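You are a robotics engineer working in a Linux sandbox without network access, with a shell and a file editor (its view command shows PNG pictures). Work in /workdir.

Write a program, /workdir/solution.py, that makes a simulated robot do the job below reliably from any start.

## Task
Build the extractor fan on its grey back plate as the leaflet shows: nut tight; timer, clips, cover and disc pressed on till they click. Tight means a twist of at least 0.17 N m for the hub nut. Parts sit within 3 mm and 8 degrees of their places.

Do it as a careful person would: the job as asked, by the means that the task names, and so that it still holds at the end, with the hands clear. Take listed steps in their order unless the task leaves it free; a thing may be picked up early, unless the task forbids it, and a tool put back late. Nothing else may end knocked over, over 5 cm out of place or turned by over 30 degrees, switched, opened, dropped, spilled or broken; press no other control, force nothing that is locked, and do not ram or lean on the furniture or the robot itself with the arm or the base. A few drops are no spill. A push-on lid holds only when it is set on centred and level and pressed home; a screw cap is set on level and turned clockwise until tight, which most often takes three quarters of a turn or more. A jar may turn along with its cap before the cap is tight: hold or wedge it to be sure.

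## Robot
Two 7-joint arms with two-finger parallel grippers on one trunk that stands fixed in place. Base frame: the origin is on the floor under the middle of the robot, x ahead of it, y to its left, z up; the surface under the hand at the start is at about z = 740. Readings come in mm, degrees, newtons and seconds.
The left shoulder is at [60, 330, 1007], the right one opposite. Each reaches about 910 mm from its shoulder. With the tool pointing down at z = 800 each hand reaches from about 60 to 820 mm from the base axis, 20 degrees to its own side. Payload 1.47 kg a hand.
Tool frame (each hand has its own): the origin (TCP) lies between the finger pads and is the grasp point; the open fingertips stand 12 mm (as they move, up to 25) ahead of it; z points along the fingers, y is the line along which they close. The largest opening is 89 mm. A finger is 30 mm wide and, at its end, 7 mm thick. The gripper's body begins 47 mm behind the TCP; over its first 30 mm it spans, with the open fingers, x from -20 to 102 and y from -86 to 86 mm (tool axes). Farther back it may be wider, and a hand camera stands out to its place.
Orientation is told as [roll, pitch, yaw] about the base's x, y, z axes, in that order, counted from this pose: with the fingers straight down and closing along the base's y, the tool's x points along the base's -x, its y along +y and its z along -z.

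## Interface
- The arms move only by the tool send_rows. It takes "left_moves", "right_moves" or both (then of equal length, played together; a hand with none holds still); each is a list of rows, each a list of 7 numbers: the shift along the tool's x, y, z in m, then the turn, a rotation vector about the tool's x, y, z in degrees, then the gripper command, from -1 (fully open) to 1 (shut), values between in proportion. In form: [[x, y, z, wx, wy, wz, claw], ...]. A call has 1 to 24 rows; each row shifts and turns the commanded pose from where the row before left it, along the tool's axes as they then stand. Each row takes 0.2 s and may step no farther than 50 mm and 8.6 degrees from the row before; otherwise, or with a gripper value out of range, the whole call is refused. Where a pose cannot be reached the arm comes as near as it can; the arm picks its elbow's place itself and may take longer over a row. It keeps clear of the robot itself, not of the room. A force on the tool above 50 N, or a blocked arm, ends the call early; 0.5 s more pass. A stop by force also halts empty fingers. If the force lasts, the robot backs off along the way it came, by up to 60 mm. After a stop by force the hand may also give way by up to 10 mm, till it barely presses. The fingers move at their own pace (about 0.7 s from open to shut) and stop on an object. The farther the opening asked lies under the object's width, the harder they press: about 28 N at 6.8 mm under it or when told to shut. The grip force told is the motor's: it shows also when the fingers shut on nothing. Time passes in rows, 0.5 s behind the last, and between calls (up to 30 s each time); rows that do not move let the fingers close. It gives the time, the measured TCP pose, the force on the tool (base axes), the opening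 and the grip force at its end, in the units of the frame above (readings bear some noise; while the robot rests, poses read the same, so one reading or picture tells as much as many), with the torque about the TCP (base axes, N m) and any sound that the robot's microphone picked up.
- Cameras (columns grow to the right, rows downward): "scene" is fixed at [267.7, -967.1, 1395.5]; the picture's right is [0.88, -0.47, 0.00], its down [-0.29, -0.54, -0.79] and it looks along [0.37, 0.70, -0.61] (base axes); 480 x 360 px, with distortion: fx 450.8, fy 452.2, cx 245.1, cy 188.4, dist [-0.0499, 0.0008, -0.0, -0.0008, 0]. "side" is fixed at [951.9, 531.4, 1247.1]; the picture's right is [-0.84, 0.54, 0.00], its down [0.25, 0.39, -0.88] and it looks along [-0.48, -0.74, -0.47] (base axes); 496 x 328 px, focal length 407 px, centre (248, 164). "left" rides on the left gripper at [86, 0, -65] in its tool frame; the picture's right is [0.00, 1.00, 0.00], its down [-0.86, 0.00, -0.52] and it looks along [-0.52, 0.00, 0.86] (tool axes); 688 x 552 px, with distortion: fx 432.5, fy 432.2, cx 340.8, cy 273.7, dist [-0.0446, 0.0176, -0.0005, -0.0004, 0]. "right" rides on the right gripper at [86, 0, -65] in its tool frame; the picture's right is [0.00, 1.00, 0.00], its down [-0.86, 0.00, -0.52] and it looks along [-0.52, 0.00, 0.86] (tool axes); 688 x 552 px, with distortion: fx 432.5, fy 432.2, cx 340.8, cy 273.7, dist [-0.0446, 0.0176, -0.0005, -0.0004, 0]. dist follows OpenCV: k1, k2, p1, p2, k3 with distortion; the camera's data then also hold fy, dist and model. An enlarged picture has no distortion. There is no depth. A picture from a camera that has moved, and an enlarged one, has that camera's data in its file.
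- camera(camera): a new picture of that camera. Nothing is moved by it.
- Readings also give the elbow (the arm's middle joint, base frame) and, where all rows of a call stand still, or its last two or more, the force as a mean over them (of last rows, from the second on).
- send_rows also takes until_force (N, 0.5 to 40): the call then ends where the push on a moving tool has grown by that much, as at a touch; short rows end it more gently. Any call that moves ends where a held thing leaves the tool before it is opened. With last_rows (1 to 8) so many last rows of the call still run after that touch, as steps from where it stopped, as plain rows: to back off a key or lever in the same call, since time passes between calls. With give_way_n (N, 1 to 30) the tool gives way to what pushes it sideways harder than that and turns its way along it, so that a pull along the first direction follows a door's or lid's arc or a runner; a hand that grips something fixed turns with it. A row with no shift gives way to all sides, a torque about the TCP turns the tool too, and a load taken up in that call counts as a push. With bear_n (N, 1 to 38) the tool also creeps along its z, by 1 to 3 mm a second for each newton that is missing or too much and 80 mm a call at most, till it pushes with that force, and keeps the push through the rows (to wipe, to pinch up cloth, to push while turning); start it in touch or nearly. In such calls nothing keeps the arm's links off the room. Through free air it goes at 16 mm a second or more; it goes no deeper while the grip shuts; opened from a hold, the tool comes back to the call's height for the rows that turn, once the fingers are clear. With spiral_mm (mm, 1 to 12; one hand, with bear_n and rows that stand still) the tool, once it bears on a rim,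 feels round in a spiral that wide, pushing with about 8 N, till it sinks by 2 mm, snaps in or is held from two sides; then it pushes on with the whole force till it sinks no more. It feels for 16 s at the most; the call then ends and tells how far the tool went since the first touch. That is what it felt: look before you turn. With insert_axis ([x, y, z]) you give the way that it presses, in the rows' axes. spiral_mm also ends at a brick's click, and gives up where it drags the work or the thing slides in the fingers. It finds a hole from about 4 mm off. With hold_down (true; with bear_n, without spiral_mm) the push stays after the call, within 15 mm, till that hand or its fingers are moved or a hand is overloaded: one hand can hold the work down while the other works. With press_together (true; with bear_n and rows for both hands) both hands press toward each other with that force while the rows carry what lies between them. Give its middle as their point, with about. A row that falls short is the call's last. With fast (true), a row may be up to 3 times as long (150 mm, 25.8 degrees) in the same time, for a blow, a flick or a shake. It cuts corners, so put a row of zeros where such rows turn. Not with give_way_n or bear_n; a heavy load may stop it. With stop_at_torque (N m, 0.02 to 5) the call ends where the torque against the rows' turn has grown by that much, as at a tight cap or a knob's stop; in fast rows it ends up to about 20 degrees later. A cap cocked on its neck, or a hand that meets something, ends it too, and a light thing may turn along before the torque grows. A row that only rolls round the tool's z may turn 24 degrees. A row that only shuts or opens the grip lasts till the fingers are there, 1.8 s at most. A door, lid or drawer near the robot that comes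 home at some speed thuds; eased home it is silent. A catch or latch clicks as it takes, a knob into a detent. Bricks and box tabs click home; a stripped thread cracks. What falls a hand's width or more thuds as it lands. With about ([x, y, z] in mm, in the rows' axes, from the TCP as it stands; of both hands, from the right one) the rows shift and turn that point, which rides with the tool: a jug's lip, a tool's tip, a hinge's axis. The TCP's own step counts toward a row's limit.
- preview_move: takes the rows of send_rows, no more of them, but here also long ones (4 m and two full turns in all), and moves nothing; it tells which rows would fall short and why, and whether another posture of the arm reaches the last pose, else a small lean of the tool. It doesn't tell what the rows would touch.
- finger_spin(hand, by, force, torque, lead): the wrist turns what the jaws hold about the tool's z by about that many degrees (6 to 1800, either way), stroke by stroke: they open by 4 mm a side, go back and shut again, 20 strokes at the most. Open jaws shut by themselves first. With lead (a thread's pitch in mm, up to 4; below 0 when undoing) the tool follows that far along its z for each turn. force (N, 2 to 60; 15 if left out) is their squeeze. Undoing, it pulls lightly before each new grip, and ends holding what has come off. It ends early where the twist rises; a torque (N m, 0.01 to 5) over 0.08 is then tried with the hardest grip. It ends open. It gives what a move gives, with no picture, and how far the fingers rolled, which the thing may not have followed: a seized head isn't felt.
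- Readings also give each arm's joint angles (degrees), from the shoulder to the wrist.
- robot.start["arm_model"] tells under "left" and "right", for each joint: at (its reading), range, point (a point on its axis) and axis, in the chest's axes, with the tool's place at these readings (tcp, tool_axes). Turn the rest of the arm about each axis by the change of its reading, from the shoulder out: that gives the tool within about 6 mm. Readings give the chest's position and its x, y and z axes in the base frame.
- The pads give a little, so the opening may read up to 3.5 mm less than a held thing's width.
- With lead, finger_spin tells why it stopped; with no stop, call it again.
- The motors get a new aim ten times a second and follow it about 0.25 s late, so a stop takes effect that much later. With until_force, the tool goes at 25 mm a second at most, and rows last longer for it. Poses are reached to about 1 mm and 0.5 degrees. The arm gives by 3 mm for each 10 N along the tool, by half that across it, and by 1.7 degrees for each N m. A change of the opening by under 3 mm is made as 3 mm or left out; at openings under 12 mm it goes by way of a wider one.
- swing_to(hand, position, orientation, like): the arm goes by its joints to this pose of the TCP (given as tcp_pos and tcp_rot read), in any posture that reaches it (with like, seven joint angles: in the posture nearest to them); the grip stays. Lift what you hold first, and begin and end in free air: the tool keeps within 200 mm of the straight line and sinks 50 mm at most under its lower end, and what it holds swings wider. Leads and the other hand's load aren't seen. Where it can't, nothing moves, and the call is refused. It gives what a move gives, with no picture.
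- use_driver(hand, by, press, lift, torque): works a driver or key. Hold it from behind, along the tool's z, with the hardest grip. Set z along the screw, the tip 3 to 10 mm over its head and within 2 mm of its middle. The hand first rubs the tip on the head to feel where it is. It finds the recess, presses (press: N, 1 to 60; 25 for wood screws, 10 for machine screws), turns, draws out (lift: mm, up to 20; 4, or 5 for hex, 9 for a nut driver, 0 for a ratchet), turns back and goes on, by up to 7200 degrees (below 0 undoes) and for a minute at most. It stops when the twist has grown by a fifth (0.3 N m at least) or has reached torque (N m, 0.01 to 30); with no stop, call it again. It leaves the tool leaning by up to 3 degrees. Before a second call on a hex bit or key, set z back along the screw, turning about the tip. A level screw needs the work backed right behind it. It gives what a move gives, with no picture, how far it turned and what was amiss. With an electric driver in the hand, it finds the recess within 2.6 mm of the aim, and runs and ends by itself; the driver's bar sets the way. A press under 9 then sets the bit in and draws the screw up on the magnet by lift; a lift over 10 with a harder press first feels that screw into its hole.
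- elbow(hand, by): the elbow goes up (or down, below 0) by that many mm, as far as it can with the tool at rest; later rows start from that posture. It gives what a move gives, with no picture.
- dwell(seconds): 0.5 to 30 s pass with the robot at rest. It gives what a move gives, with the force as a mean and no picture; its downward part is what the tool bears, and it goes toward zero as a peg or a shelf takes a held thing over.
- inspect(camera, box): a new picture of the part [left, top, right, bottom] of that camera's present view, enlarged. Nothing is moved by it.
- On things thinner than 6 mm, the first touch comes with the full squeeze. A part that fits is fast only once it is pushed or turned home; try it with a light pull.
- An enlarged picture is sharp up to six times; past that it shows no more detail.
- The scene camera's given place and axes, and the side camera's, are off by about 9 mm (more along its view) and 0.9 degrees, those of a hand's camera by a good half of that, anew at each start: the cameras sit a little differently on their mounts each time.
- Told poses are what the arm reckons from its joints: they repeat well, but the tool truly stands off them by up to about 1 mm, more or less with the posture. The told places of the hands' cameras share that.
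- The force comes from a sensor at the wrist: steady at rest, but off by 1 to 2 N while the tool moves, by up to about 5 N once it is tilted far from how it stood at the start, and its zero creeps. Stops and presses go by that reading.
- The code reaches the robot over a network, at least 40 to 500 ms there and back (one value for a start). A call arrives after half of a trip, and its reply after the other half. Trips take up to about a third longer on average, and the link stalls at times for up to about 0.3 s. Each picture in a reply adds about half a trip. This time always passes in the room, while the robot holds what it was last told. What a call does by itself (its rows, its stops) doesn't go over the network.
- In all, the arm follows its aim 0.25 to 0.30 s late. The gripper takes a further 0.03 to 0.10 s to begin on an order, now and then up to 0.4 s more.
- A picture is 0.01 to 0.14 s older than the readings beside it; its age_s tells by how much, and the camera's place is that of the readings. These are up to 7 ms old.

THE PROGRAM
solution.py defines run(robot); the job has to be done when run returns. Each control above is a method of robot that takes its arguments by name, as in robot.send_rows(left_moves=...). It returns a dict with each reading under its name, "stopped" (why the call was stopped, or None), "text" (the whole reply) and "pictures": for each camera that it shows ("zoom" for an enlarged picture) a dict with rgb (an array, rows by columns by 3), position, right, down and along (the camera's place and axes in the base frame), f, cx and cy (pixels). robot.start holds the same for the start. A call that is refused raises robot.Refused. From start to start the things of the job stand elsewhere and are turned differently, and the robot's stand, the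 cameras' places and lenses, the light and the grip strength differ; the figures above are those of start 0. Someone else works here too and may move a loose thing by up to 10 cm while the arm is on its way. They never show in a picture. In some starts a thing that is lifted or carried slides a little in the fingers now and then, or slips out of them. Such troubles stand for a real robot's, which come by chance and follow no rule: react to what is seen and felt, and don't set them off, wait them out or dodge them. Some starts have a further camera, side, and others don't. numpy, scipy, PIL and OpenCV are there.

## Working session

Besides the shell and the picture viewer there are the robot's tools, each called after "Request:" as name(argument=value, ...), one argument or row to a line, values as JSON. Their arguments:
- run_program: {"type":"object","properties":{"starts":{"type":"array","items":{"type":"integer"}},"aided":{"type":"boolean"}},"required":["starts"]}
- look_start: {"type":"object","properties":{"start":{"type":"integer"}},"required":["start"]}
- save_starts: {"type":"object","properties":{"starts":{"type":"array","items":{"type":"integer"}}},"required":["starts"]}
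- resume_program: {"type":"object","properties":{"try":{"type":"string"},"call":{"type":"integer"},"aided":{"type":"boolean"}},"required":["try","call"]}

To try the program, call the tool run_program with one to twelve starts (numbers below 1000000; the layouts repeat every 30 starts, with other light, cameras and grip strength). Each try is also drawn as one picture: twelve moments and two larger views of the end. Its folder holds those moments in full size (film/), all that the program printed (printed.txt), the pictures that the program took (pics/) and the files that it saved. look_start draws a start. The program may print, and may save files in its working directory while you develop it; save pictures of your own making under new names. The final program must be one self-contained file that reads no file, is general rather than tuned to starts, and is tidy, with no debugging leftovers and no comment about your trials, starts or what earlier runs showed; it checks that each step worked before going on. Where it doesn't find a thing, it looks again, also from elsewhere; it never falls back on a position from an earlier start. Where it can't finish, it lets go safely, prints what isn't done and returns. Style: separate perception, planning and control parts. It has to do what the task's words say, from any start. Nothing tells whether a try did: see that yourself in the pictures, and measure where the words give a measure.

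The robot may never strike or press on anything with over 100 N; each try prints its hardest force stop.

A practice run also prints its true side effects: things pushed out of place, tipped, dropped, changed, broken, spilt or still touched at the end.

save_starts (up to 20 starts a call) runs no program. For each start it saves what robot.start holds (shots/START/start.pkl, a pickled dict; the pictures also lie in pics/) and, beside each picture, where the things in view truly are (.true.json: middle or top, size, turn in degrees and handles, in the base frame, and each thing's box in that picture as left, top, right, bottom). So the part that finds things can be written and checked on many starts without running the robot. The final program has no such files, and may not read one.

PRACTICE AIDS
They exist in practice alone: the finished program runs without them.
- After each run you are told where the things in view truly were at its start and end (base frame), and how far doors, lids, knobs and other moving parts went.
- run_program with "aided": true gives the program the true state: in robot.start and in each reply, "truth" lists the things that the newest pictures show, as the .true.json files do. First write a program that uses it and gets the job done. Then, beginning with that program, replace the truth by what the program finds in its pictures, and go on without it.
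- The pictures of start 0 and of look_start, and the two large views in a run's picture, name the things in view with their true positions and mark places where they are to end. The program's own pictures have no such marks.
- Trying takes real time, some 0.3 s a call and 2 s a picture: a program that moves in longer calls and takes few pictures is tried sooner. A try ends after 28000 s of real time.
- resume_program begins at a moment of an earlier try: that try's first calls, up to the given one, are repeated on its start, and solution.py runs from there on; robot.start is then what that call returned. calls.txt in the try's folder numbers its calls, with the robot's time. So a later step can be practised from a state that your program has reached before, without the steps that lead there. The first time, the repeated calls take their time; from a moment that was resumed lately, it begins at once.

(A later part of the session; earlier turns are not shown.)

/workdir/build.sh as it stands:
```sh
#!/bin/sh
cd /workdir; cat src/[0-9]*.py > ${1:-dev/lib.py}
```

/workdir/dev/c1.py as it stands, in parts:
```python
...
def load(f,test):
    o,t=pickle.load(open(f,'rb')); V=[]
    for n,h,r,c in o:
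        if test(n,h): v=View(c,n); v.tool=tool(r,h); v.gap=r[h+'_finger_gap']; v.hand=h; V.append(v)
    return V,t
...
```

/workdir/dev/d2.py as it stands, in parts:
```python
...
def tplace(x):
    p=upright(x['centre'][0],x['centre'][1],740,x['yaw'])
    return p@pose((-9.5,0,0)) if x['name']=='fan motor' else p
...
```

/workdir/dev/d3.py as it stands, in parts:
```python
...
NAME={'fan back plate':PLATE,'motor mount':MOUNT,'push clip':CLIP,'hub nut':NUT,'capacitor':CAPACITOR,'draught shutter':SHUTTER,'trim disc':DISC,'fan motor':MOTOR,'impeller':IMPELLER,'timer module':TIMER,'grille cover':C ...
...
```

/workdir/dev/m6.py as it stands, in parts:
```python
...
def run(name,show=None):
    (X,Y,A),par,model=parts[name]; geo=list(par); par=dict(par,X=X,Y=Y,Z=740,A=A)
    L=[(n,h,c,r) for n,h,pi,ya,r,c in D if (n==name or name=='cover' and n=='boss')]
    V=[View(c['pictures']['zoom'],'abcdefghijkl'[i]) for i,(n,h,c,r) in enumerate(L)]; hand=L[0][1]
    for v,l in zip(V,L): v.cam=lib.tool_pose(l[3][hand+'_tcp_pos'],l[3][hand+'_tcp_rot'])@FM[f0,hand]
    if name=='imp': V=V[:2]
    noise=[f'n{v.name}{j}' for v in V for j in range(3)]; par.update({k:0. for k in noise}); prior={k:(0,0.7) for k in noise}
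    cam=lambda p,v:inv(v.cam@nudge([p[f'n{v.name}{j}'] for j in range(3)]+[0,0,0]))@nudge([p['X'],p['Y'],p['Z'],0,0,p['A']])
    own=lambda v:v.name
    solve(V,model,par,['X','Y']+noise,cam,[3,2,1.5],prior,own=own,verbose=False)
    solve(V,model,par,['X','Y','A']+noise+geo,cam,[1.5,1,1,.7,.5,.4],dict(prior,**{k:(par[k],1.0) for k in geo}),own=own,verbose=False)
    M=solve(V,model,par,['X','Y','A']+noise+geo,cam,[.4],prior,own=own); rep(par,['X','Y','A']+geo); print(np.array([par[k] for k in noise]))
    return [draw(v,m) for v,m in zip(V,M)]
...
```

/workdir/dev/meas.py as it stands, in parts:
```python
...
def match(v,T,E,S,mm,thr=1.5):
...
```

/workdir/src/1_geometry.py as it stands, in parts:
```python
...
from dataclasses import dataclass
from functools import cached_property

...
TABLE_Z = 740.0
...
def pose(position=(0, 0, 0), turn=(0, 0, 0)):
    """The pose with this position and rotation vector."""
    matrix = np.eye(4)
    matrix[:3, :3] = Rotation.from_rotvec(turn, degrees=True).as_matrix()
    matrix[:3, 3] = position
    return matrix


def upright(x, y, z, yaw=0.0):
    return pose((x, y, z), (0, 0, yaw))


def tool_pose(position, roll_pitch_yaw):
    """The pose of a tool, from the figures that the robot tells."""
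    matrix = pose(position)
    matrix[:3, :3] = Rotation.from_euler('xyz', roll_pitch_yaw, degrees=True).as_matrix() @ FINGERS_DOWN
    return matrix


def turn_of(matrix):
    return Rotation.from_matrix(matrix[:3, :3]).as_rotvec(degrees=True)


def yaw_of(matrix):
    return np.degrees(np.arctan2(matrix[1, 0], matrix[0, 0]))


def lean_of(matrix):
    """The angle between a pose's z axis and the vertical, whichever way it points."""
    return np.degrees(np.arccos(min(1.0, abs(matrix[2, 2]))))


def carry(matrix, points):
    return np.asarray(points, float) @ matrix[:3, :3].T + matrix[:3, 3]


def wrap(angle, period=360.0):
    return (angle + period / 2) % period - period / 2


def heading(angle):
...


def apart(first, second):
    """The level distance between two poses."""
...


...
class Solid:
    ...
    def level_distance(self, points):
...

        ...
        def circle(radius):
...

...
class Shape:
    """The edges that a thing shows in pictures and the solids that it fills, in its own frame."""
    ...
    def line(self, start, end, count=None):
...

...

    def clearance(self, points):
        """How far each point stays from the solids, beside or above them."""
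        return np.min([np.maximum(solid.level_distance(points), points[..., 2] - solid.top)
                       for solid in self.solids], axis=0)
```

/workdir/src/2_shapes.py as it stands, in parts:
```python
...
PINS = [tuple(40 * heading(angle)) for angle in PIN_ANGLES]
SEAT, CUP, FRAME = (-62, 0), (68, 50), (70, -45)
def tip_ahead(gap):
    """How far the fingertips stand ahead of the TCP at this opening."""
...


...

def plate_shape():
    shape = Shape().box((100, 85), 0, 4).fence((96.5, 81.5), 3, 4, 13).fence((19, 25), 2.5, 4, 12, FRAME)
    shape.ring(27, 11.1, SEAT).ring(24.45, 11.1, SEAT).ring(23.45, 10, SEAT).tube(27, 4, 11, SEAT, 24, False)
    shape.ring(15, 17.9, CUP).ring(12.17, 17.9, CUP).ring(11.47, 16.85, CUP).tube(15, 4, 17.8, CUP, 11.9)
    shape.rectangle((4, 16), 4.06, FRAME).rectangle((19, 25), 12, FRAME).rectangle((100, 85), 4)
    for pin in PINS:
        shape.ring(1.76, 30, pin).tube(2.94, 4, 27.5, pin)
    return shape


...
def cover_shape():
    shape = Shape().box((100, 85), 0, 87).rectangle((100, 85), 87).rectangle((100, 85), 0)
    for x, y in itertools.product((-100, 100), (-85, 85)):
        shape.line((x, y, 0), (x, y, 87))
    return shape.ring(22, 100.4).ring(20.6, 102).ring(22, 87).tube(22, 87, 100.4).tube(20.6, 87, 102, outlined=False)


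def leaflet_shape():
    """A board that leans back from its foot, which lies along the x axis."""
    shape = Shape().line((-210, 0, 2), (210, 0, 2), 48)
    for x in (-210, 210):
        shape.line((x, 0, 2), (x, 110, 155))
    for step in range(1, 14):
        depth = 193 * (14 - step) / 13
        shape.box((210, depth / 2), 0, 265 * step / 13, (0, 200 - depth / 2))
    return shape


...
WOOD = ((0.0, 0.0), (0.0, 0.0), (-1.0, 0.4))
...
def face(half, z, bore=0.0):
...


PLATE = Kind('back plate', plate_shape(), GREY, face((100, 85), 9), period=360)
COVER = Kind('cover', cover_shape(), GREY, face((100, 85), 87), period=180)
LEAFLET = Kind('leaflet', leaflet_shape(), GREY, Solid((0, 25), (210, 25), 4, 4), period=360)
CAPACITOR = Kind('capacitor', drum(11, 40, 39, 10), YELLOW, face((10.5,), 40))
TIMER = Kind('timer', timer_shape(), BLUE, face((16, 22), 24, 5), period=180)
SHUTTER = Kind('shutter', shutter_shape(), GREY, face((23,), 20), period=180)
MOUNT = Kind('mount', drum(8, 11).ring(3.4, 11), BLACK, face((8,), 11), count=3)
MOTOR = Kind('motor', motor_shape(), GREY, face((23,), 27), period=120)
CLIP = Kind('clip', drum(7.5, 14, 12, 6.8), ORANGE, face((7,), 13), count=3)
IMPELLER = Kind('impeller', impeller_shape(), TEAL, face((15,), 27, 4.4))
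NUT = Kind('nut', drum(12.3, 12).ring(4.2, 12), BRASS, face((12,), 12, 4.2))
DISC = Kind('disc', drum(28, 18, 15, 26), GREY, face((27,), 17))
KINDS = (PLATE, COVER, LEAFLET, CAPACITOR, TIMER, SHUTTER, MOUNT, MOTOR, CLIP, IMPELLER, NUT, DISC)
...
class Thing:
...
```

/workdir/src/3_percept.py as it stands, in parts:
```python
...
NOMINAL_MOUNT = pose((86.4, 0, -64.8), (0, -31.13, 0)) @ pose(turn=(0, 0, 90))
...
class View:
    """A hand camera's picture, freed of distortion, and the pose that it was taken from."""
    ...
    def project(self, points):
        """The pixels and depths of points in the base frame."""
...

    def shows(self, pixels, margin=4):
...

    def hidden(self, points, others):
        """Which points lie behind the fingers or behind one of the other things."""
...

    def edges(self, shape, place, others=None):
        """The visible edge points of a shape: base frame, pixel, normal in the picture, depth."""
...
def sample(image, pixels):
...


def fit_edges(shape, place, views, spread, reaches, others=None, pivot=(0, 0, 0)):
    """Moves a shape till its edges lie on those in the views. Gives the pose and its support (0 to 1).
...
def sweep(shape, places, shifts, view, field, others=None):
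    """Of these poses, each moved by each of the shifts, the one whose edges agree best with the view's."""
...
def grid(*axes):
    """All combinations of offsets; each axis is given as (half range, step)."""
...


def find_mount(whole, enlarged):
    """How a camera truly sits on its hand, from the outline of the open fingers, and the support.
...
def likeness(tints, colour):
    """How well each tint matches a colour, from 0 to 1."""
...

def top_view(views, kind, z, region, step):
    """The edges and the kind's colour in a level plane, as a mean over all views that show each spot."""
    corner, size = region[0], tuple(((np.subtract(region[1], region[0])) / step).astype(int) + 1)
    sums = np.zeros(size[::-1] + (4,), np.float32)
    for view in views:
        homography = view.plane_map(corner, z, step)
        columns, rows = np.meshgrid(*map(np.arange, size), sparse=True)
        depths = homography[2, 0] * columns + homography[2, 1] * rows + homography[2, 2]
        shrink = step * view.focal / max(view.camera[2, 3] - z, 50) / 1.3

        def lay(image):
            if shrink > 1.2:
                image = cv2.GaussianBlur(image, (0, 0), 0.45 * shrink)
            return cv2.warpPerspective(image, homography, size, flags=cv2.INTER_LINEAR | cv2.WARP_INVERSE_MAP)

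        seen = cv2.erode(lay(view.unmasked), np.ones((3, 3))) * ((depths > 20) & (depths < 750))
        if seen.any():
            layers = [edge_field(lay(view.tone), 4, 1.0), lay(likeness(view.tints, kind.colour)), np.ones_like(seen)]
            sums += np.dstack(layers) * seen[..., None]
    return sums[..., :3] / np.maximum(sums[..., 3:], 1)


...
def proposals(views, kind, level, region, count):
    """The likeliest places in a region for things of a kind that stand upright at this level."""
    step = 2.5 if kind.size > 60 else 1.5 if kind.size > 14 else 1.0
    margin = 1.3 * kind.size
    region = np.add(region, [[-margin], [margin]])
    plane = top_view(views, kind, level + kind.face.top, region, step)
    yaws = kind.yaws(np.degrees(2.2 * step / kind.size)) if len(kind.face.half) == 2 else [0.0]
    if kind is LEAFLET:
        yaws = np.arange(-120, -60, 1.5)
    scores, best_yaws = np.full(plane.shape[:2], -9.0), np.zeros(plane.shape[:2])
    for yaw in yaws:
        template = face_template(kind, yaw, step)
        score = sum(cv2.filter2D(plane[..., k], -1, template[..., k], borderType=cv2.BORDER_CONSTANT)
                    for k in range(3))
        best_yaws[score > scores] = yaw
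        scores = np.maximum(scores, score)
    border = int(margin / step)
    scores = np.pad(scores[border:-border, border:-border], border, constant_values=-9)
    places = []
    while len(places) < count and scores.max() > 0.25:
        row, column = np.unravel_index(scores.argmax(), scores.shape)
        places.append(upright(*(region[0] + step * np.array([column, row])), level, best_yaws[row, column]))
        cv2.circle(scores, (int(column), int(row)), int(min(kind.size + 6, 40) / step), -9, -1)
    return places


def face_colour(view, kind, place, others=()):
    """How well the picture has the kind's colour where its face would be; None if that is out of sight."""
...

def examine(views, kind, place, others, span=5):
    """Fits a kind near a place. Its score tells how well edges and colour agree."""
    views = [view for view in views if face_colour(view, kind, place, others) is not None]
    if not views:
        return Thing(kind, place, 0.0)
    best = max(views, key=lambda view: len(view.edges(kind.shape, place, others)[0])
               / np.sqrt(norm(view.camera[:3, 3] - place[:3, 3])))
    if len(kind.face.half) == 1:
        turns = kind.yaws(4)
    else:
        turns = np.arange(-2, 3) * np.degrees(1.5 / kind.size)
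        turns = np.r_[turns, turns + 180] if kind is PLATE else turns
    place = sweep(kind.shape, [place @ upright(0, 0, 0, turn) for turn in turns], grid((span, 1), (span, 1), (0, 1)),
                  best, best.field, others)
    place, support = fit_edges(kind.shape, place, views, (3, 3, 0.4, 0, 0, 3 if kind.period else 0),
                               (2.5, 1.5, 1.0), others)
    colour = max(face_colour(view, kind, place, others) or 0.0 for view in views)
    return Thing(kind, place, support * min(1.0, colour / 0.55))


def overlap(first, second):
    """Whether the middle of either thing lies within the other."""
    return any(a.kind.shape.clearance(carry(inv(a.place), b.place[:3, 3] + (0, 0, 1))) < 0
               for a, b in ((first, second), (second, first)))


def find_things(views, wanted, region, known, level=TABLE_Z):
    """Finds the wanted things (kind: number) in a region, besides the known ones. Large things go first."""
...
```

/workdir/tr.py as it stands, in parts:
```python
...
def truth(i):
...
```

View /workdir/pics/m.png

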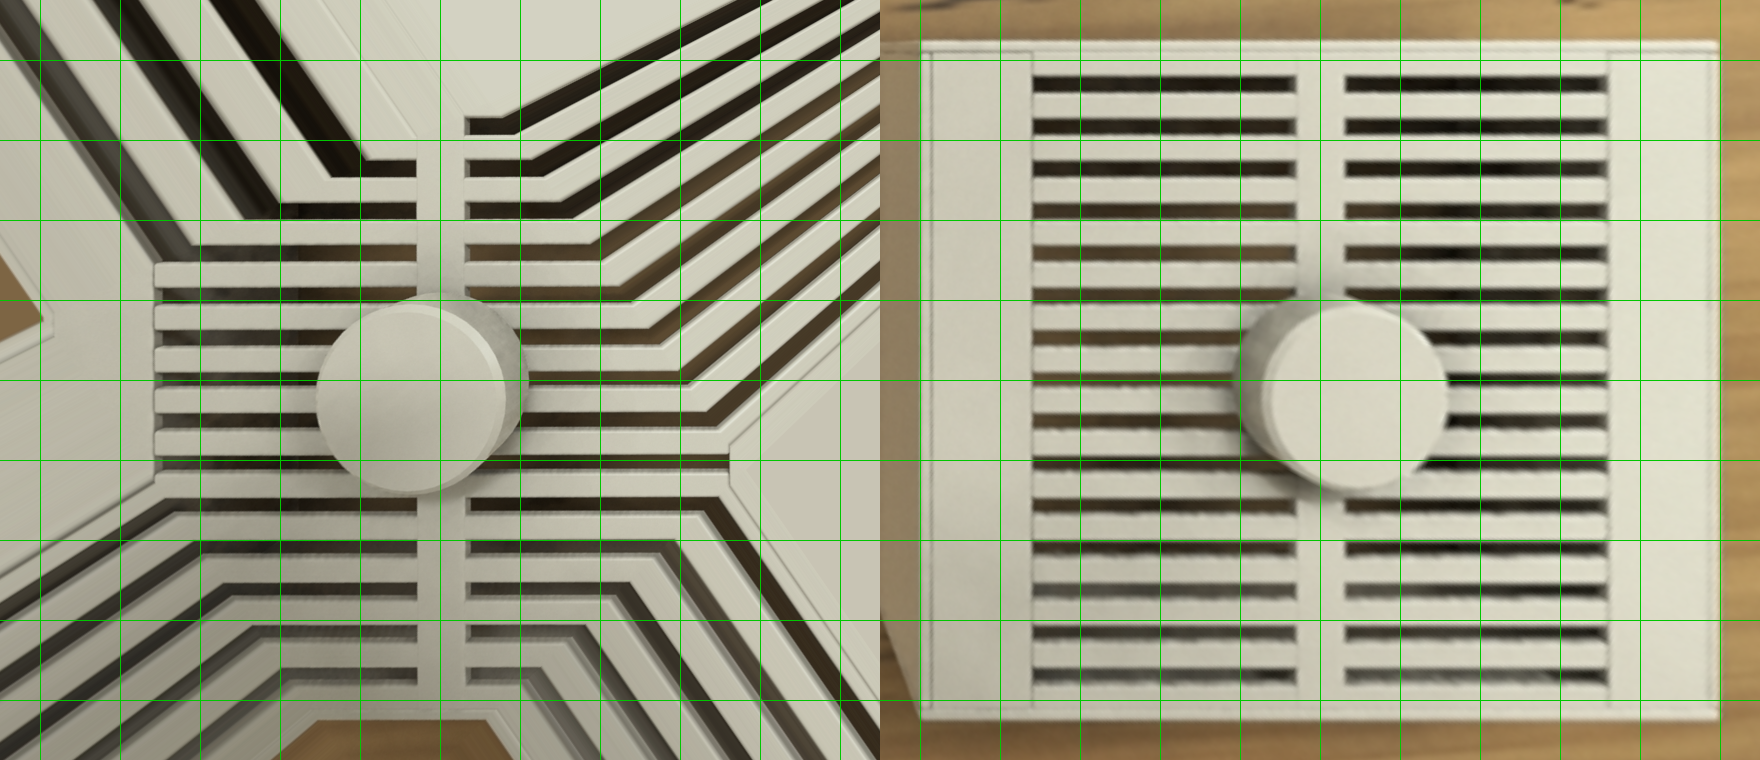

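```bash
cd /workdir/src; python3 - <<'E'
s=open('1_geometry.py').read()
i=s.index('    def clearance(self, points):')
s=s[:i]+'''    def clearances(self, points):
        """How far the points stay from each solid, beside or above it."""
        return [np.maximum(solid.level_distance(points), points[..., 2] - solid.top).min() for solid in self.solids]

    def rise_needed(self, points, margin):
        """How far the points have to rise to be this far above every solid that they come this near."""
        return max(np.max(solid.top + margin - points[:, 2], where=solid.level_distance(points) < margin,
                          initial=-np.inf) for solid in self.solids)

    @cached_property
    def soles(self):
        """Points round the foot of each solid."""
        ways = heading(np.arange(0, 360, 7.5)).T
        rims = [(solid, ways * solid.half[0] if len(solid.half) == 1 else np.clip(1.5 * ways, -1, 1) * solid.half)
                for solid in self.solids]
        return np.vstack([np.c_[rim + solid.at, np.full(len(rim), solid.bottom)] for solid, rim in rims])


'''
s=s.replace('''def turn_of(''','''def raised(matrix, height):
    return pose((0, 0, height)) @ matrix


def turn_of(''',1)
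open('1_geometry.py','w').write(s)
s=open('2_shapes.py').read()
s=s.replace('''        shape.line((x, y, 0), (x, y, 87))
''','''        shape.line((x, y, 0), (x, y, 87))
    for slot, side, lip in itertools.product(range(-7, 8), (-1, 1), (-2.15, 2.15)):
        shape.line((24 * side, 10.57 * slot + lip, 86.5), (70 * side, 10.57 * slot + lip, 86.5), 3)
    for slot, x in itertools.product(range(-7, 8), (-72, 72)):
        shape.line((x, 10.57 * slot - 0.5, 87), (x, 10.57 * slot + 0.5, 87), 1)
''').replace("Shape().box((100, 85), 0, 87)","Shape().box((100, 85), 0, 86.5)")
s=s.replace("shape.line((x, 0, 2), (x, 110, 155))","shape.line((x, 0, 2), (x, 87, 162))").replace('''        depth = 193 * (14 - step) / 13
        shape.box((210, depth / 2), 0, 265 * step / 13, (0, 200 - depth / 2))''','''        depth = 195 - 144 * (step - 1) / 13
        shape.box((210, depth / 2), 0, 265 * step / 13, (0, 197 - depth / 2))''')
s=s.replace('''def plate_shape():''','''@lru_cache(maxsize=None)
def hand_points(gap):
    """Points all over the outside of a hand, in its tool frame."""
    tip, inner = tip_ahead(gap), gap / 2
    halves = [((-15.4, 15.4), (inner, inner + 7.4), (tip - 38, tip), 4.5),
              ((-7.5, 7.5), (inner + 7.4, inner + 13.2), (tip - 38, tip - 8), 6),
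              ((-14, 14), (inner, inner + 19), (tip - 54, tip - 38), 10),
              ((-9, 9), (inner + 19, inner + 33), (tip - 60, tip - 46), 14),
              ((-9, 9), (inner + 33, min(inner + 53, 89)), (tip - 75, tip - 55), 10),
              ((-22, 22), (0, 53), (-80, -45), 11),
              ((-41, 41), (0, 56), (-260, -80), 20),
              ((-59, -32), (0, 20), (-122, -75), 14),
              ((36, 76), (0, 10), (-125, -80), 14),
              ((72, 114), (0, 16), (-100, -59), 11)]
    points = []
    for *sides, spacing in halves:
        box = np.array(list(itertools.product(*(np.linspace(a, b, int(np.ceil((b - a) / spacing)) + 1)
                                                for a, b in sides))))
        points.append(box[((box == box.min(axis=0)) | (box == box.max(axis=0))).any(axis=1)])
    return np.vstack(points + [half * (1, -1, 1) for half in points])


def plate_shape():''')
open('2_shapes.py','w').write(s)
s=open('1_geometry.py').read().replace("import cached_property","import cached_property, lru_cache"); open('1_geometry.py','w').write(s)
s=open('3_percept.py').read()
s=s.replace("def top_view(views, kind, z, region, step):\n    \"\"\"The edges and the kind's colour","def top_view(views, colour, z, region, step):\n    \"\"\"The edges and a colour").replace("lay(likeness(view.tints, kind.colour))","lay(likeness(view.tints, colour))").replace("top_view(views, kind, level","top_view(views, kind.colour, level")
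s=s.replace('''    return any(a.kind.shape.clearance(carry(inv(a.place), b.place[:3, 3] + (0, 0, 1))) < 0
''','''    return any(min(a.kind.shape.clearances(carry(inv(a.place), b.place[:3, 3] + (0, 0, 1)))) < 0
''')
s=s.replace('''def examine(''','''def wood_around(view, kind, place, others):
    """How much of the ground round a thing looks like the table's top."""
    local = (kind.size + 9) * heading(np.arange(0, 360, 10)).T
    local = np.c_[local, np.zeros(len(local))]
    points = carry(place, local)
    pixels = view.project(points)[0]
    pixels = pixels[view.shows(pixels) & ~view.hidden(points, others + [Thing(kind, place)])]
    return likeness(sample(view.tints, pixels[:, None]), WOOD).mean() if len(pixels) else 0.0


def examine(''')
s=s.replace('''    return Thing(kind, place, support * min(1.0, colour / 0.55))''','''    ground = 1.0
    if kind.size < 60 and abs(place[2, 3] - TABLE_Z) < 2:
        ground = max(wood_around(view, kind, place, others) for view in views)
    return Thing(kind, place, support * min(1.0, colour / 0.55) * min(1.0, ground / 0.5))''')
s+='''def refit(thing, views, others, span):
    """A known thing as new views show it, within a span of where it was."""
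    kind = thing.kind
    turns = np.arange(-4, 5) * 1.5 / np.radians(max(kind.size, 40)) if kind.period else [0]
    place = sweep(kind.shape, [thing.place @ upright(0, 0, 0, turn) for turn in turns],
                  grid((span, 0.6), (span, 0.6), (0, 1)), views[0], views[0].field, others)
    place, support = fit_edges(kind.shape, place, views, (2, 2, 0.5, 0, 0, 2 if kind.period else 0),
                               (1.2, 0.8, 0.5, 0.4), others)
    colour = face_colour(views[0], kind, place, others)
    return Thing(kind, place, support * (1.0 if colour is None else min(1.0, colour / 0.4)))


def refit_held(thing, views, pivot):
    """A thing in the fingers as new views show it. It may have slid along the pads or swung about them."""
    kind, view = thing.kind, views[0]
    shifts = grid((6, 0.5), (1, 0.5), (6, 2)) @ view.tool[:3, :3].T
    spread = (1.5, 1.5, 0.8, 0.5, 0.5, 1.5 if kind.period else 0)
    fits = [fit_edges(kind.shape, start, views, spread, (1.2, 0.8, 0.5, 0.3, 0.3), [], pivot)
            for start in (thing.place, sweep(kind.shape, [thing.place], shifts, view, view.field, []))]
    place, support = fits[1] if fits[1][1] > fits[0][1] + 0.05 else fits[0]
    return Thing(kind, place, support)


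'''
open('3_percept.py','w').write(s)
E
cat > 4_plan.py <<'E'
# ======================================================================================
# Planning
# ======================================================================================

SHOULDERS = {'left': np.array([60.0, 330, 1007]), 'right': np.array([60.0, -330, 1007])}
WRIST_REACH = 636        # from the shoulder, with a little to spare
MOST_ROLL = 150          # of the last joint, from the middle of its range
YAW_STEP = 15
LOOK_HEIGHT = 55         # of the hand over a grasp, to look at the thing
SPARE_GAP = 12           # the fingers open this much wider than a thing to take it
RELEASE_GAP = 8          # and this much wider to let it go


@dataclass(eq=False)
class Hold:
    """How a kind is gripped: its width along y and along x, and the fingertips' height over its foot."""
    widths: tuple
    tips: float


HOLDS = {CAPACITOR: Hold((22,), 19), TIMER: Hold((44, 32), 11.5), SHUTTER: Hold((46,), 11), MOUNT: Hold((16,), 2.5),
         MOTOR: Hold((48,), 9), CLIP: Hold((15,), 2.5), IMPELLER: Hold((30,), 17.5), NUT: Hold((24.4,), 2.5),
         COVER: Hold((44,), 89), DISC: Hold((56,), 3.5)}


@dataclass(eq=False)
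class Step:
    """One part's place: on which base, where on it, from what height it is guided, and how it is fixed."""
    kind: Kind
    base: Kind
    seat: np.ndarray
    entry: float
    fixing: str = 'set'


STEPS = ([Step(CAPACITOR, PLATE, upright(*CUP, 4), 14),
          Step(TIMER, PLATE, upright(*FRAME, 4), 8, 'click'),
          Step(SHUTTER, PLATE, upright(*SEAT, 4), 7)]
         + [Step(MOUNT, PLATE, upright(*pin, 4), 26) for pin in PINS]
         + [Step(MOTOR, PLATE, upright(0, 0, 15), 15)]
         + [Step(CLIP, PLATE, upright(*pin, 18), 12, 'click') for pin in PINS]
         + [Step(IMPELLER, MOTOR, upright(0, 0, 28), 38),
            Step(NUT, MOTOR, upright(0, 0, 55), 11, 'screw'),
            Step(COVER, PLATE, upright(0, 0, 4), 9, 'click'),
            Step(DISC, COVER, upright(0, 0, 88), 14, 'click')])


@dataclass
class Grasp:
    """A hand on a thing, and how the thing is to be turned on its seat."""
    side: str
    grip: np.ndarray       # the tool in the thing's frame
    width: float
    turn: float = 0.0
    cost: float = 0.0


def azimuth(side, position):
    return np.degrees(np.arctan2(*(position[:2] - SHOULDERS[side][:2])[::-1]))


def roll_of(side, tool):
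    """About where the last joint stands; 0 with the camera on the far side of the hand."""
    return wrap(azimuth(side, tool[:3, 3]) - yaw_of(tool))


def stretch(side, tool):
    """How far the wrist is from the shoulder."""
    flange = tool[:3, 3] - 247 * tool[:3, 2] - SHOULDERS[side]
    outward = flange - (flange @ tool[:3, 2]) * tool[:3, 2]
    return norm(flange - 76 * outward / norm(outward))


def reaches(side, tool):
    return (abs(roll_of(side, tool)) <= MOST_ROLL and tool[0, 3] > 150
            and all(110 < stretch(side, raised(tool, height)) < WRIST_REACH for height in (0, LOOK_HEIGHT + 20)))


def crowding(tool, gap, things):
    """How closely a hand here is beset by the things; infinite if it would touch one."""
    points = carry(tool, hand_points(round(gap)))
    near = [thing for thing in things if apart(thing.place, tool) < 170 + 1.5 * thing.kind.size]
    room = np.array([99.0] + [c for t in near for c in t.kind.shape.clearances(carry(inv(t.place), points))])
    return np.inf if room.min() < 0.5 else (4 * np.maximum(1 - room / 9, 0) ** 3 + np.exp(-room / 25) / 20).sum()


def grip_pose(kind, width, yaw, offset=0.0, tilt=0.0):
    """The tool in a thing's frame, with its x axis at this yaw and the thing this far along the pads."""
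    lowest = HOLDS[kind].tips + 13 * np.sin(np.radians(tilt))
    return (upright(0, 0, 0, yaw) @ pose((-offset, 0, lowest)) @ pose(turn=(0, -tilt, 0))
            @ pose(turn=(180, 0, 0)) @ pose((0, 0, -tip_ahead(width))))


def grip_options(kind):
    """The yaws at which a kind can be gripped, with its width there."""
    widths = HOLDS[kind].widths
    if len(widths) == 1:
        return [(yaw, widths[0]) for yaw in range(0, 360, YAW_STEP)]
    return [(yaw, widths[yaw // 90 % 2]) for yaw in range(0, 360, 90)]


def plan_grasp(side, thing, seat, things, tilt=0):
    """The best way for a hand to take a thing and to set it on a seat; None if there is none."""
    kind, others = thing.kind, [other for other in things if other is not thing]

    def cost_at(place, grip, gap):
        tool = place @ grip
        if not reaches(side, tool) or tilt and abs(roll_of(side, tool)) > 50:
            return np.inf
        return crowding(tool, gap, others) + (roll_of(side, tool) / 150) ** 2 / 2

    best = None
    for offset in (-9 * np.sin(np.radians(tilt)) * 2,) if tilt else (0, -5, 5):
        options = [(yaw, width, grip_pose(kind, width, yaw, offset, tilt)) for yaw, width in grip_options(kind)]
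        taking = [cost_at(thing.place, grip, width + SPARE_GAP) for _, width, grip in options]
        setting = [cost_at(seat, grip, width + RELEASE_GAP) for _, width, grip in options]
        for (i, (yaw, width, grip)), (j, (seat_yaw, _, _)) in itertools.product(enumerate(options), repeat=2):
            cost = taking[i] + setting[j] + (0 if tilt else abs(offset) / 10)
            if (seat_yaw - yaw) % (kind.period or YAW_STEP) == 0 and cost < (best.cost if best else np.inf):
                best = Grasp(side, grip, width, seat_yaw - yaw, cost)
    return best


def plan_fetch(thing, builder, things, table):
    """A grasp, by either hand, and a free spot on the table from where the builder can take the thing."""
    others = [other for other in things if other is not thing]
    spots = [upright(*spot, TABLE_Z, yaw_of(thing.place)) for spot in table.free_spots(thing.kind, others)]
    spots = [spot for spot in spots if 300 < norm(spot[:2, 3] - SHOULDERS[builder][:2]) < 600]
    spots.sort(key=lambda spot: apart(spot, thing.place))
    for tilt, side in itertools.product((0, 12, 22, 32, 42), sorted(SHOULDERS, key=lambda s: s != builder)):
        if (side, tilt) == (builder, 0):
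            continue
        for spot in [s for s in spots if 300 < norm(s[:2, 3] - SHOULDERS[side][:2]) < 660][:3]:
            grasp = plan_grasp(side, thing, spot, things, tilt)
            if grasp:
                return grasp, spot
    return None, None


def straight(start, end, step, turn_step=6.0):
    """Poses along the straight way from one pose to another."""
    turn = turn_of(inv(start) @ end)
    count = int(max(norm(end[:3, 3] - start[:3, 3]) / step, norm(turn) / turn_step)) + 1
    return [pose((end[:3, 3] - start[:3, 3]) * k / count) @ start @ pose(turn=turn * k / count)
            for k in range(1, count + 1)]


def plan_route(side, start, end, points, things):
    """Poses that take a hand (points: its outside and its load) over the things, no higher than need be."""
    rolls = roll_of(side, start), roll_of(side, end)
    tilts = [upright(0, 0, 0, -yaw_of(tool))[:3, :3] @ tool[:3, :3] for tool in (start, end)]
    bend = Rotation.from_matrix(tilts[0].T @ tilts[1]).as_rotvec(degrees=True)

    def between(share):
        position = start[:3, 3] + share * (end[:3, 3] - start[:3, 3])
        tool = upright(*position, azimuth(side, position) - rolls[0] - share * (rolls[1] - rolls[0]))
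        tool[:3, :3] = tool[:3, :3] @ tilts[0]
        return tool @ pose(turn=share * bend)

    swing = abs(rolls[1] - rolls[0]) + abs(azimuth(side, end[:3, 3]) - azimuth(side, start[:3, 3])) + norm(bend)
    shares = np.linspace(0, 1, int(max(norm(end[:3, 3] - start[:3, 3]) / 32, swing / 7)) + 2)
    tools = [between(share) for share in shares]
    level = -np.inf
    for tool in tools + [between(share) for share in (shares[1:] + shares[:-1]) / 2]:
        outside = carry(tool, points)
        rise = max([TABLE_Z + 20 - outside[:, 2].min()]
                   + [t.kind.shape.rise_needed(carry(inv(t.place), outside), 16) for t in things
                      if apart(t.place, tool) < 190 + 1.5 * t.kind.size])
        if rise > 0:
            level = max(level, tool[2, 3] + rise)
    lifts = [max(0.0, level - tool[2, 3]) for tool in (start, end)]
    corners = [start] + [raised(tool, np.interp(share, (0, 1), lifts)) for tool, share in zip(tools, shares)] + [end]
    route = straight(corners[0], corners[1], 30) + corners[1:2] * (lifts[0] > 1)
    for first, second in zip(corners[1:-2], corners[2:-1]):
        route += straight(first, second, 45, 8.4)
    return route + corners[-2:-1] * (lifts[1] > 1) + straight(corners[-2], end, 25)


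E
cat >> 3_percept.py <<'E'
class Table:
    """Where the table's top shows bare."""
    REGION = ((170, -780), (930, 560))
    STEP = 4

    def __init__(self, views):
        bare = top_view(views, WOOD, TABLE_Z, self.REGION, self.STEP)[..., 2]
        bare = cv2.morphologyEx((bare > 0.3).astype(np.uint8), cv2.MORPH_CLOSE, np.ones((11, 11)))
        self.room = self.STEP * cv2.distanceTransform(np.pad(bare, 1), cv2.DIST_L2, 5)[1:-1, 1:-1]

    def free_spots(self, kind, things):
        """Spots where a thing of this kind has room to stand and to be taken."""
        radius = norm(kind.shape.soles[:, :2], axis=1).max()
        rows, columns = np.nonzero(self.room[::5, ::5] > radius + 20)
        spots = np.c_[np.c_[columns, rows] * 5 * self.STEP + self.REGION[0], np.full(len(rows), TABLE_Z)]
        room = np.full(len(spots), np.inf)
        for thing in things:
            local = carry(inv(thing.place), spots)
            for solid in thing.kind.shape.solids:
                room = np.minimum(room, solid.level_distance(local) - radius - min(solid.top, 90) * 0.6)
        return spots[room >= min(35, np.percentile(room, 90)), :2] if len(spots) else []


E
cat > 5_control.py <<'E'
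# ======================================================================================
# Control
# ======================================================================================


class Trouble(Exception):
    """A step didn't go as planned."""


class Arm:
    """One arm: its moves, its grip and its camera."""

    def __init__(self, robot, side):
        self.robot, self.side, self.mount = robot, side, NOMINAL_MOUNT
        self.claw = -1.0
        self.load = None       # the thing in the fingers
        self.grip = None       # its pose in the tool frame
        self.read(robot.start)

    def read(self, reply):
        self.reply = reply
        self.tool = tool_pose(reply[f'{self.side}_tcp_pos'], reply[f'{self.side}_tcp_rot'])
        self.gap, self.force = reply[f'{self.side}_finger_gap'], np.array(reply[f'{self.side}_force'])
        if self.load:
            self.load.place = self.tool @ self.grip
        trace(self, reply)  # DEV
        return reply['stopped']

    def follow(self, poses, **options):
        """Goes through the poses, a row for each. Gives the reason if it is stopped on the way."""
        steps = [inv(first) @ second for first, second in zip([self.tool] + poses, poses)]
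        rows = [[*(step[:3, 3] / 1000).tolist(), *turn_of(step).tolist(), self.claw] for step in steps]
        for first in range(0, len(rows), 24):
            stopped = self.read(self.robot.send_rows(**{f'{self.side}_moves': rows[first:first + 24]}, **options))
            if stopped:
                return stopped
        return None

    def go(self, target, step=20, **options):
        return self.follow(straight(self.tool, target, step), **options)

    def settle(self, target, tolerance=0.35):
        """Goes to a pose nearby and corrects what the joints' friction leaves."""
        for _ in range(5):
            self.follow(straight(self.tool, target, 15) + [target])
            if apart(self.tool, target) < tolerance and norm(turn_of(inv(target) @ self.tool)) < 0.3:
                return

    def set_gap(self, gap):
        self.claw = float(np.clip((44.6 - gap) / 44.3, -1, 1))

    def move_fingers(self, gap):
        self.set_gap(gap)
        self.follow([self.tool] * 3)

    def swing(self, position, pitch, yaw):
        """Goes to a pose by the joints, into the posture with the elbow up."""
        sign = 1 if self.side == 'right' else -1
        bearing = azimuth(self.side, np.array(position))
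        like = [sign * bearing, -10, 0, 125, 0, 55, sign * wrap(bearing + 180 - yaw)]
        self.read(self.robot.swing_to(hand=self.side, position=list(position), orientation=[0, pitch, yaw],
                                      like=[float(angle) for angle in like]))

    def look(self):
        self.read(self.robot.dwell(seconds=0.5))
        picture = self.robot.camera(camera=self.side)['pictures'][self.side]
        return View(picture, self.tool, self.gap, self.mount)

    def enlarge(self, box):
        picture = self.robot.inspect(camera=self.side, box=[int(edge) for edge in box])['pictures']['zoom']
        return View(picture, self.tool, self.gap, self.mount)

    def close_up(self, view, points):
        """An enlarged picture of the part of a view that holds these points."""
        pixels = np.clip(view.project(points)[0], 0, view.size)
        half = np.minimum(max(np.ptp(pixels, axis=0) / 2 / view.size) + 0.04, 0.5) * np.array(view.size)
        middle = np.clip((pixels.min(axis=0) + pixels.max(axis=0)) / 2, half, view.size - half)
        return self.enlarge([*(middle - half), *(middle + half)])

    def calibrate(self):
        """Finds how the camera sits on the hand. The fingers have to be open, before a light ground."""
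        self.mount = NOMINAL_MOUNT
        whole = self.look()
        mount, support = find_mount(whole, [self.enlarge((0, 330, 276, 552)), self.enlarge((412, 330, 688, 552))])
        self.mount = mount
        log('calibrate', self.side, support, six(inv(NOMINAL_MOUNT) @ mount))  # DEV
        return support > 0.85


E
cat > 6_job.py <<'E'
# ======================================================================================
# The job
# ======================================================================================

SURVEY_SPOTS = {'left': ((580, 0), (290, 0), (290, 300), (580, 300)),
                'right': ((580, -230), (290, -230), (290, -540), (580, -540))}
REST_SPOTS = {'left': (300, 400, 1060), 'right': (300, -440, 1060)}


class Job:
    def __init__(self, robot):
        self.robot = robot
        self.arms = {side: Arm(robot, side) for side in SHOULDERS}
        self.things, self.fitted = [], {}
        self.table = self.builder = None

    def thing(self, kind):
        return next(thing for thing in self.things if thing.kind is kind)

    def others(self, *things):
        return [other for other in self.things if other not in things]

    # ---- moving about ----

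    def travel(self, arm, target):
        for other in self.arms.values():
            if other is not arm:
                self.rest(other)
        self.go_over(arm, target)

    def go_over(self, arm, target):
        points = hand_points(round(max(arm.gap, 44.6 - 44.3 * arm.claw)))
        if arm.load:
            points = np.vstack([points, carry(arm.grip, arm.load.kind.shape.soles)])
        stopped = arm.follow(plan_route(arm.side, arm.tool, target, points, self.others(arm.load)))
        if stopped or norm(arm.tool[:3, 3] - target[:3, 3]) > 12:
            raise Trouble(f'the {arm.side} hand did not get there: {stopped}')

    def rest(self, arm):
        target = tool_pose(REST_SPOTS[arm.side], (0, 0, 180))
        if norm(arm.tool[:3, 3] - target[:3, 3]) > 30:
            self.go_over(arm, target)

    # ---- looking ----

    def survey(self):
        views = []
        self.arms['right'].swing(REST_SPOTS['right'], 0, 180)
        for side, arm in self.arms.items():
            arm.swing((*SURVEY_SPOTS[side][0], 1085), 31, 180)
            calibrated = False
            for spot in SURVEY_SPOTS[side]:
                self.travel(arm, tool_pose((*spot, 1085), (0, 31, 180)))
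                calibrated = calibrated or arm.calibrate()
                views.append(arm.look())
            self.rest(arm)
        self.table = Table(views)
        self.things = find_things(views, {kind: kind.count for kind in KINDS}, Table.REGION, [])
        for t in self.things: log('found', t.kind.name, six(t.place), t.score)  # DEV
        self.builder = min(SHOULDERS, key=lambda side: norm(self.thing(PLATE).place[:3, 3] - SHOULDERS[side]))

    def relocate(self, thing, views):
        """Updates a thing's place from new views. Gives how far it has moved."""
        others = self.others(thing)
        seen = refit(thing, views, others, 4)
        log('refit', thing.kind.name, six(inv(thing.place) @ seen.place), seen.score)  # DEV
        keep('refit', views, [seen], others)  # DEV
        if seen.score < 0.4:
            region = thing.place[:2, 3] + [[-130], [130]]
            found = find_things(views[:1], {thing.kind: 1}, region, others)
            if not found:
                raise Trouble(f'the {thing.kind.name} is not where it was')
            seen = refit(found[0], views[:1], others, 1)
            log('moved', thing.kind.name, six(seen.place), seen.score)  # DEV
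        moved = apart(thing.place, seen.place) + abs(yaw_of(inv(thing.place) @ seen.place))
        thing.place = seen.place
        return moved

    # ---- handling ----

    def pick(self, thing, grasp):
        arm = self.arms[grasp.side]
        arm.set_gap(grasp.width + SPARE_GAP)
        self.travel(arm, raised(thing.place @ grasp.grip, LOOK_HEIGHT))
        view = arm.look()
        views = [view, arm.close_up(view, carry(thing.place, thing.kind.shape.points))]
        if self.relocate(thing, views) > 8:
            raise Trouble(f'the {thing.kind.name} has been moved')
        target = thing.place @ grasp.grip
        arm.settle(raised(target, thing.kind.face.top - HOLDS[thing.kind].tips + 18), 0.8)
        arm.go(target, 5, until_force=8)
        log('at grasp', six(inv(target) @ arm.tool))  # DEV
        if norm(arm.tool[:3, 3] - target[:3, 3]) > 2.5:
            arm.go(raised(target, LOOK_HEIGHT))
            raise Trouble(f'the fingers met something on the way to the {thing.kind.name}')
        arm.move_fingers(0)
        if abs(arm.gap - grasp.width + 1.5) > 3.5:
            arm.move_fingers(grasp.width + SPARE_GAP)
            arm.go(raised(target, LOOK_HEIGHT))
            raise Trouble(f'the fingers missed the {thing.kind.name}')
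        arm.load, arm.grip = thing, inv(arm.tool) @ thing.place
        arm.grip[1, 3] = 0
        arm.go(raised(arm.tool, 25), 10)

    def release(self, arm, width):
        thing, arm.load = arm.load, None
        arm.move_fingers(width + RELEASE_GAP)
        arm.go(raised(arm.tool, LOOK_HEIGHT), 15)
        return thing

    def put_down(self, arm, place, width):
        self.travel(arm, raised(place, 20) @ inv(arm.grip))
        arm.go(raised(place, -2) @ inv(arm.grip), 4, until_force=4)
        thing = self.release(arm, width)
        thing.place = upright(*thing.place[:2, 3], TABLE_Z, yaw_of(thing.place))

    def fit(self, step, thing, grasp):
        arm, base = self.arms[grasp.side], self.thing(step.base)
        offset = step.seat @ upright(0, 0, 0, grasp.turn)
        self.travel(arm, raised(base.place @ offset, step.entry + 17) @ inv(arm.grip))
        view = arm.look()
        soles = carry(thing.place, thing.kind.shape.soles)
        views = [view, arm.close_up(view, np.vstack([soles, soles + (0, 0, thing.kind.face.top), soles - (0, 0, 25)]))]
        held = refit_held(thing, views, (0, 0, HOLDS[thing.kind].tips + 4))
        log('held', thing.kind.name, six(inv(arm.tool) @ held.place @ inv(arm.grip)), held.score)  # DEV
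        keep('held', views, [held], [])  # DEV
        arm.grip, thing.place = inv(arm.tool) @ held.place, held.place
        if step.kind is not COVER:
            self.relocate(base, views)
        seat = base.place @ offset
        arm.settle(raised(seat, step.entry + 3) @ inv(arm.grip))
        log('over seat', six(inv(seat) @ thing.place))  # DEV
        arm.go(raised(seat, -3) @ inv(arm.grip), 3, until_force=6)
        log('down', six(inv(seat) @ thing.place))  # DEV
        if step.fixing == 'click':
            for force in (20, 38):
                arm.follow([arm.tool] * 6, bear_n=force)
                log('pressed', six(inv(seat) @ thing.place))  # DEV
                if 'click' in arm.reply['text']:
                    break
        if step.fixing == 'screw':
            arm.read(self.robot.finger_spin(hand=arm.side, by=720, force=15, torque=0.2, lead=1.5))
            log(arm.reply['text'])  # DEV
            keep('nut', [arm.look()], [], [])  # DEV
            arm.read(self.robot.finger_spin(hand=arm.side, by=1800, force=15, torque=0.2, lead=1.5))
            log(arm.reply['text'])  # DEV
        self.release(arm, grasp.width)
        thing.place = seat
        self.fitted[step] = thing
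        keep('done', [arm.look()], [thing], self.others(thing))  # DEV

    def do(self, step):
        plate = self.thing(PLATE)
        loose = [t for t in self.things if t.kind is step.kind and t not in self.fitted.values()]
        thing = min(loose, key=lambda t: apart(t.place, plate.place))
        seat = self.thing(step.base).place @ step.seat
        grasp = plan_grasp(self.builder, thing, seat, self.things)
        if not grasp:
            fetch, spot = plan_fetch(thing, self.builder, self.things, self.table)
            if not fetch:
                raise Trouble(f'no hand can take the {thing.kind.name}')
            log('fetch', fetch.side, six(thing.place @ fetch.grip), lean_of(fetch.grip), six(spot))  # DEV
            self.pick(thing, fetch)
            self.put_down(self.arms[fetch.side], spot @ upright(0, 0, 0, fetch.turn), fetch.width)
            grasp = plan_grasp(self.builder, thing, seat, self.things)
        log('grasp', thing.kind.name, grasp.cost, six(inv(grasp.grip)), grasp.turn)  # DEV
        self.pick(thing, grasp)
        self.fit(step, thing, grasp)


def run(robot):
    job = Job(robot)
    job.survey()
    for step in STEPS:
        for attempt in range(3):
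            try:
                log('=====', step.kind.name)  # DEV
                job.do(step)
                break
            except Trouble as trouble:
                log('TROUBLE', trouble)  # DEV
        else:
            return
E
cat > 9_dev.py <<'E'


# DEV-BEGIN
import pickle, re
np.set_printoptions(suppress=True, precision=2, linewidth=200)
_n = [0]
def six(T): return np.r_[T[:3, 3], turn_of(T)]
def log(*a):
    with open('log.txt', 'a') as f: print(*[round(float(x), 2) if isinstance(x, (float, np.floating)) else x for x in a], file=f)
def trace(arm, r):
    s = arm.side
    extra = [l for l in r['text'].split('\n') if l and not re.match(r'(time|left_|right_|chest|(left|right) joints allow)', l)]
    log('   .', r['time'], s[0], np.array(r[s + '_tcp_pos']), np.array(r[s + '_tcp_rot']), 'F', np.array(r[s + '_force']), 'T', r[s + '_wrist_torque'][2], 'g', r[s + '_finger_gap'], r[s + '_grip_force'], 'j', np.array(r[s + '_joint angles'])[[2, 4, 6]].round(), *extra)
def keep(name, views, things, others):
    _n[0] += 1
    ims = []
    for v in views:
        im = v.rgb[..., ::-1].copy()
        for t in things:
            for u in v.edges(t.kind.shape, t.place, others)[1]: cv2.circle(im, (int(u[0] * 16), int(u[1] * 16)), 18, (0, 255, 0), -1, cv2.LINE_AA, 4)
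        ims.append(cv2.copyMakeBorder(im, 0, 600 - im.shape[0], 0, 0, 0)[:560])
    cv2.imwrite(f'k{_n[0]:03d}_{name}_{things[0].kind.name.split()[-1] if things else ""}.jpg', np.hstack(ims))
    pickle.dump(([(cv2.imencode('.jpg', v.rgb, [1, 97, cv2.IMWRITE_JPEG_SAMPLING_FACTOR, cv2.IMWRITE_JPEG_SAMPLING_FACTOR_444])[1], v.focal, v.centre, v.tool, v.gap, v.camera) for v in views], [(t.kind.name, t.place) for t in things], [(t.kind.name, t.place) for t in others]), open(f'k{_n[0]:03d}.pkl', 'wb'))
    log('keep', _n[0], name)
# DEV-END
E
cd ..; ./build.sh; cd dev; cat > d4.py <<'E'
from d3 import *
import lib
# planner over all layouts, from the true places
class T:
    room=np.zeros((336,191)); STEP=4; REGION=Table.REGION; free_spots=Table.free_spots
T=T(); T.room[20:-30,60:170]=99
for i in range(30):
    t0=time.time(); things=[Thing(NAME[x['name']],tplace(x)) for x in truth(i) if x['name'] in NAME]
    for x in truth(i):
        if x['name'] not in NAME: things.append(Thing(LEAFLET,upright(*x['centre'][:2],740,x['yaw'])@pose((0,-96,0))))
    get=lambda k:[t for t in things if t.kind is k]; done=[]; s=''
    for st in STEPS:
        L=[t for t in get(st.kind) if t not in done]
        if not L or not get(st.base): s+=' ?'; continue
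        th=L[0]; seat=get(st.base)[0].place@st.seat; g=plan_grasp('right',th,seat,things)
        if not g:
            f,spot=plan_fetch(th,'right',things,T)
            if not f: s+=f' NO-{th.kind.name}{th.place[:2,3]}'; continue
            s+=f' [{f.side[0]}{lean_of(f.grip):.0f}]'; th.place=spot; g=plan_grasp('right',th,seat,things)
            if not g: s+=f' NOSEAT-{th.kind.name}'; continue
        s+=f' {g.cost:.1f}'+('o' if abs(inv(g.grip)[0,3])>1 else ''); th.place=seat@upright(0,0,0,g.turn); done.append(th)
    print(i,f'{time.time()-t0:.0f}s',s,flush=True)
    if i==int(sys.argv[1]): break
E
python3 d4.py 29
```

```text
0 5s  0.6 [l0] 2.8 0.7 1.8 1.9 1.8 [r12] 1.2o 4.4 2.8o 2.8o 0.4 [l0] 1.7 0.2 0.3
1 6s  0.5 2.8 0.6 2.0 1.8 1.9 1.2o 4.3 2.9o 2.8o 0.4 1.7 0.2 0.4
2 7s  0.6 [l0] 2.9 0.6 2.0 2.3o 2.0 1.1o 4.3 3.0o 2.8o [l0] 0.4 1.7 0.2 0.4
3 7s  0.6 3.1 0.6 2.0 1.8 1.8 1.1o 4.4 2.8o 2.9o [l0] 0.4 1.9 0.3 0.4
4 8s  0.5 3.0 0.7 2.1 [l0] 1.9 1.9 1.0o [l0] 4.3 2.9o 2.8o 0.4 1.7 0.3 0.4
5 7s  0.5 2.9 0.7 2.1 1.9 1.9 1.0o 4.8 2.9o 2.8o 0.4 1.7 0.2 0.4
6 4s  0.5 2.8 0.9 2.0 1.9 1.8 1.2o 4.4 3.0o 2.9o 0.4 1.7 0.2 0.4
7 4s  0.6 2.8 0.7 1.9 2.0 1.8 1.1o 4.2 2.8o 2.8o 0.4 1.7 0.2 0.4
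8 7s  0.5 2.7 0.7 1.9 2.0 1.9 1.3o 4.4 2.7o 2.9o [l0] 0.4 1.7 0.2 0.4
9 5s  0.5 2.7 0.7 1.9 [l0] 1.9 1.8 [l0] 1.1o 4.4 2.8o 3.0o 0.4 1.7 0.3 0.5
10 5s  0.5 2.9 [r12] 0.6 2.0 [l0] 1.8 1.9 1.1o 4.3 2.9o 2.8o [l0] 0.4 1.7 0.2 0.3
11 5s  0.5 2.7 0.8 1.9 1.9 1.8 1.2o [l0] 4.4 2.7o 2.8o 0.4 1.7 0.3 0.4
12 8s  [l0] 0.5 2.9 0.7 [l0] 1.9 2.0 1.8 1.1o 4.3 [l0] 2.8o 2.9o 0.4 1.7 0.2 0.3
13 4s  0.5 2.7 [l0] 0.7 2.6 1.9 2.0 1.1o 4.3 2.8o 2.8o [l0] 0.4 1.7 0.2 0.4
14 6s  0.5 2.9 0.7 2.0 1.9 1.8 1.2o 4.3 2.8o 2.8o 0.4 1.7 0.3 0.3
15 6s  0.5 2.9 0.6 2.1 1.8 2.0 1.1o 4.2 2.8o 2.9o 0.4 1.7 0.3 0.5
16 4s  0.5 NO-timer[371. 348.] 0.8 1.8 1.9 1.8 1.1o 2.9o 2.7o 2.8o 0.4 [l0] 1.7 0.2 0.4
17 8s  [l0] 0.5 2.8 0.8 1.8 2.0 1.9 1.2o 4.5 2.7o 2.8o [l0] 0.4 1.7 0.2 0.3
18 4s  0.5 2.8 0.7 2.1 [l0] 1.8 2.0 1.1o 4.3 [l0] 2.9o 3.0o 0.4 1.7 0.2 0.4
19 4s  0.5 2.8 0.6 1.9 1.9 1.8 1.0o 4.2 2.8o 2.8o [l0] 0.4 [l0] 1.7 0.2 0.3
20 7s  0.5 2.9 [l0] 0.7 2.0 1.8 ? 1.0o 4.3 [l0] 2.9o 2.5o [l0] 0.4 1.7 0.2 0.4
21 8s  0.5 2.7 0.7 [l0] 1.9 [l0] 1.8 2.0 1.1o [l0] 4.3 2.8o 2.9o [l0] 0.4 [l0] 1.7 0.3 0.3
22 7s  0.5 2.8 [l12] 0.8 1.9 2.0 1.9 1.3o 4.4 2.7o 2.9o [l0] 0.4 1.7 0.2 0.9
23 3s  0.5 2.7 0.7 2.0 1.8 1.9 1.2o 4.4 2.8o 2.8o 0.4 [l0] 1.7 0.3 0.3
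24 3s  0.4 2.8 0.7 2.0 2.0 1.9 1.2o 4.4 2.8o 2.8o 0.9o 1.7 0.2 0.3
25 6s  0.6 2.8 0.8 1.9 1.8 1.9 1.1o 4.4 2.8o 2.9o 0.4 1.7 0.2 0.4
26 7s  0.4 2.7 0.7 2.0 2.0 1.9 1.2o 4.4 2.8o 3.0o 0.4 1.8 0.3 0.4
27 9s  [l0] 0.5 2.7 [l0] 0.8 [l12] 1.9 [r12] 2.0 1.8 1.2o [l32] 4.5 [r12] 2.8o 2.8o [l0] 0.4 1.7 0.2 [r12] 0.4
28 3s  0.5 2.7 0.7 2.0 1.8 1.9 1.1o 4.3 2.8o 2.8o 0.4 1.7 0.2 0.3
29 4s  [l0] 0.5 2.9 0.7 1.9 1.9 2.0 1.1o 4.2 2.8o 2.8o [r12] 0.4 1.8 0.2 0.4
```

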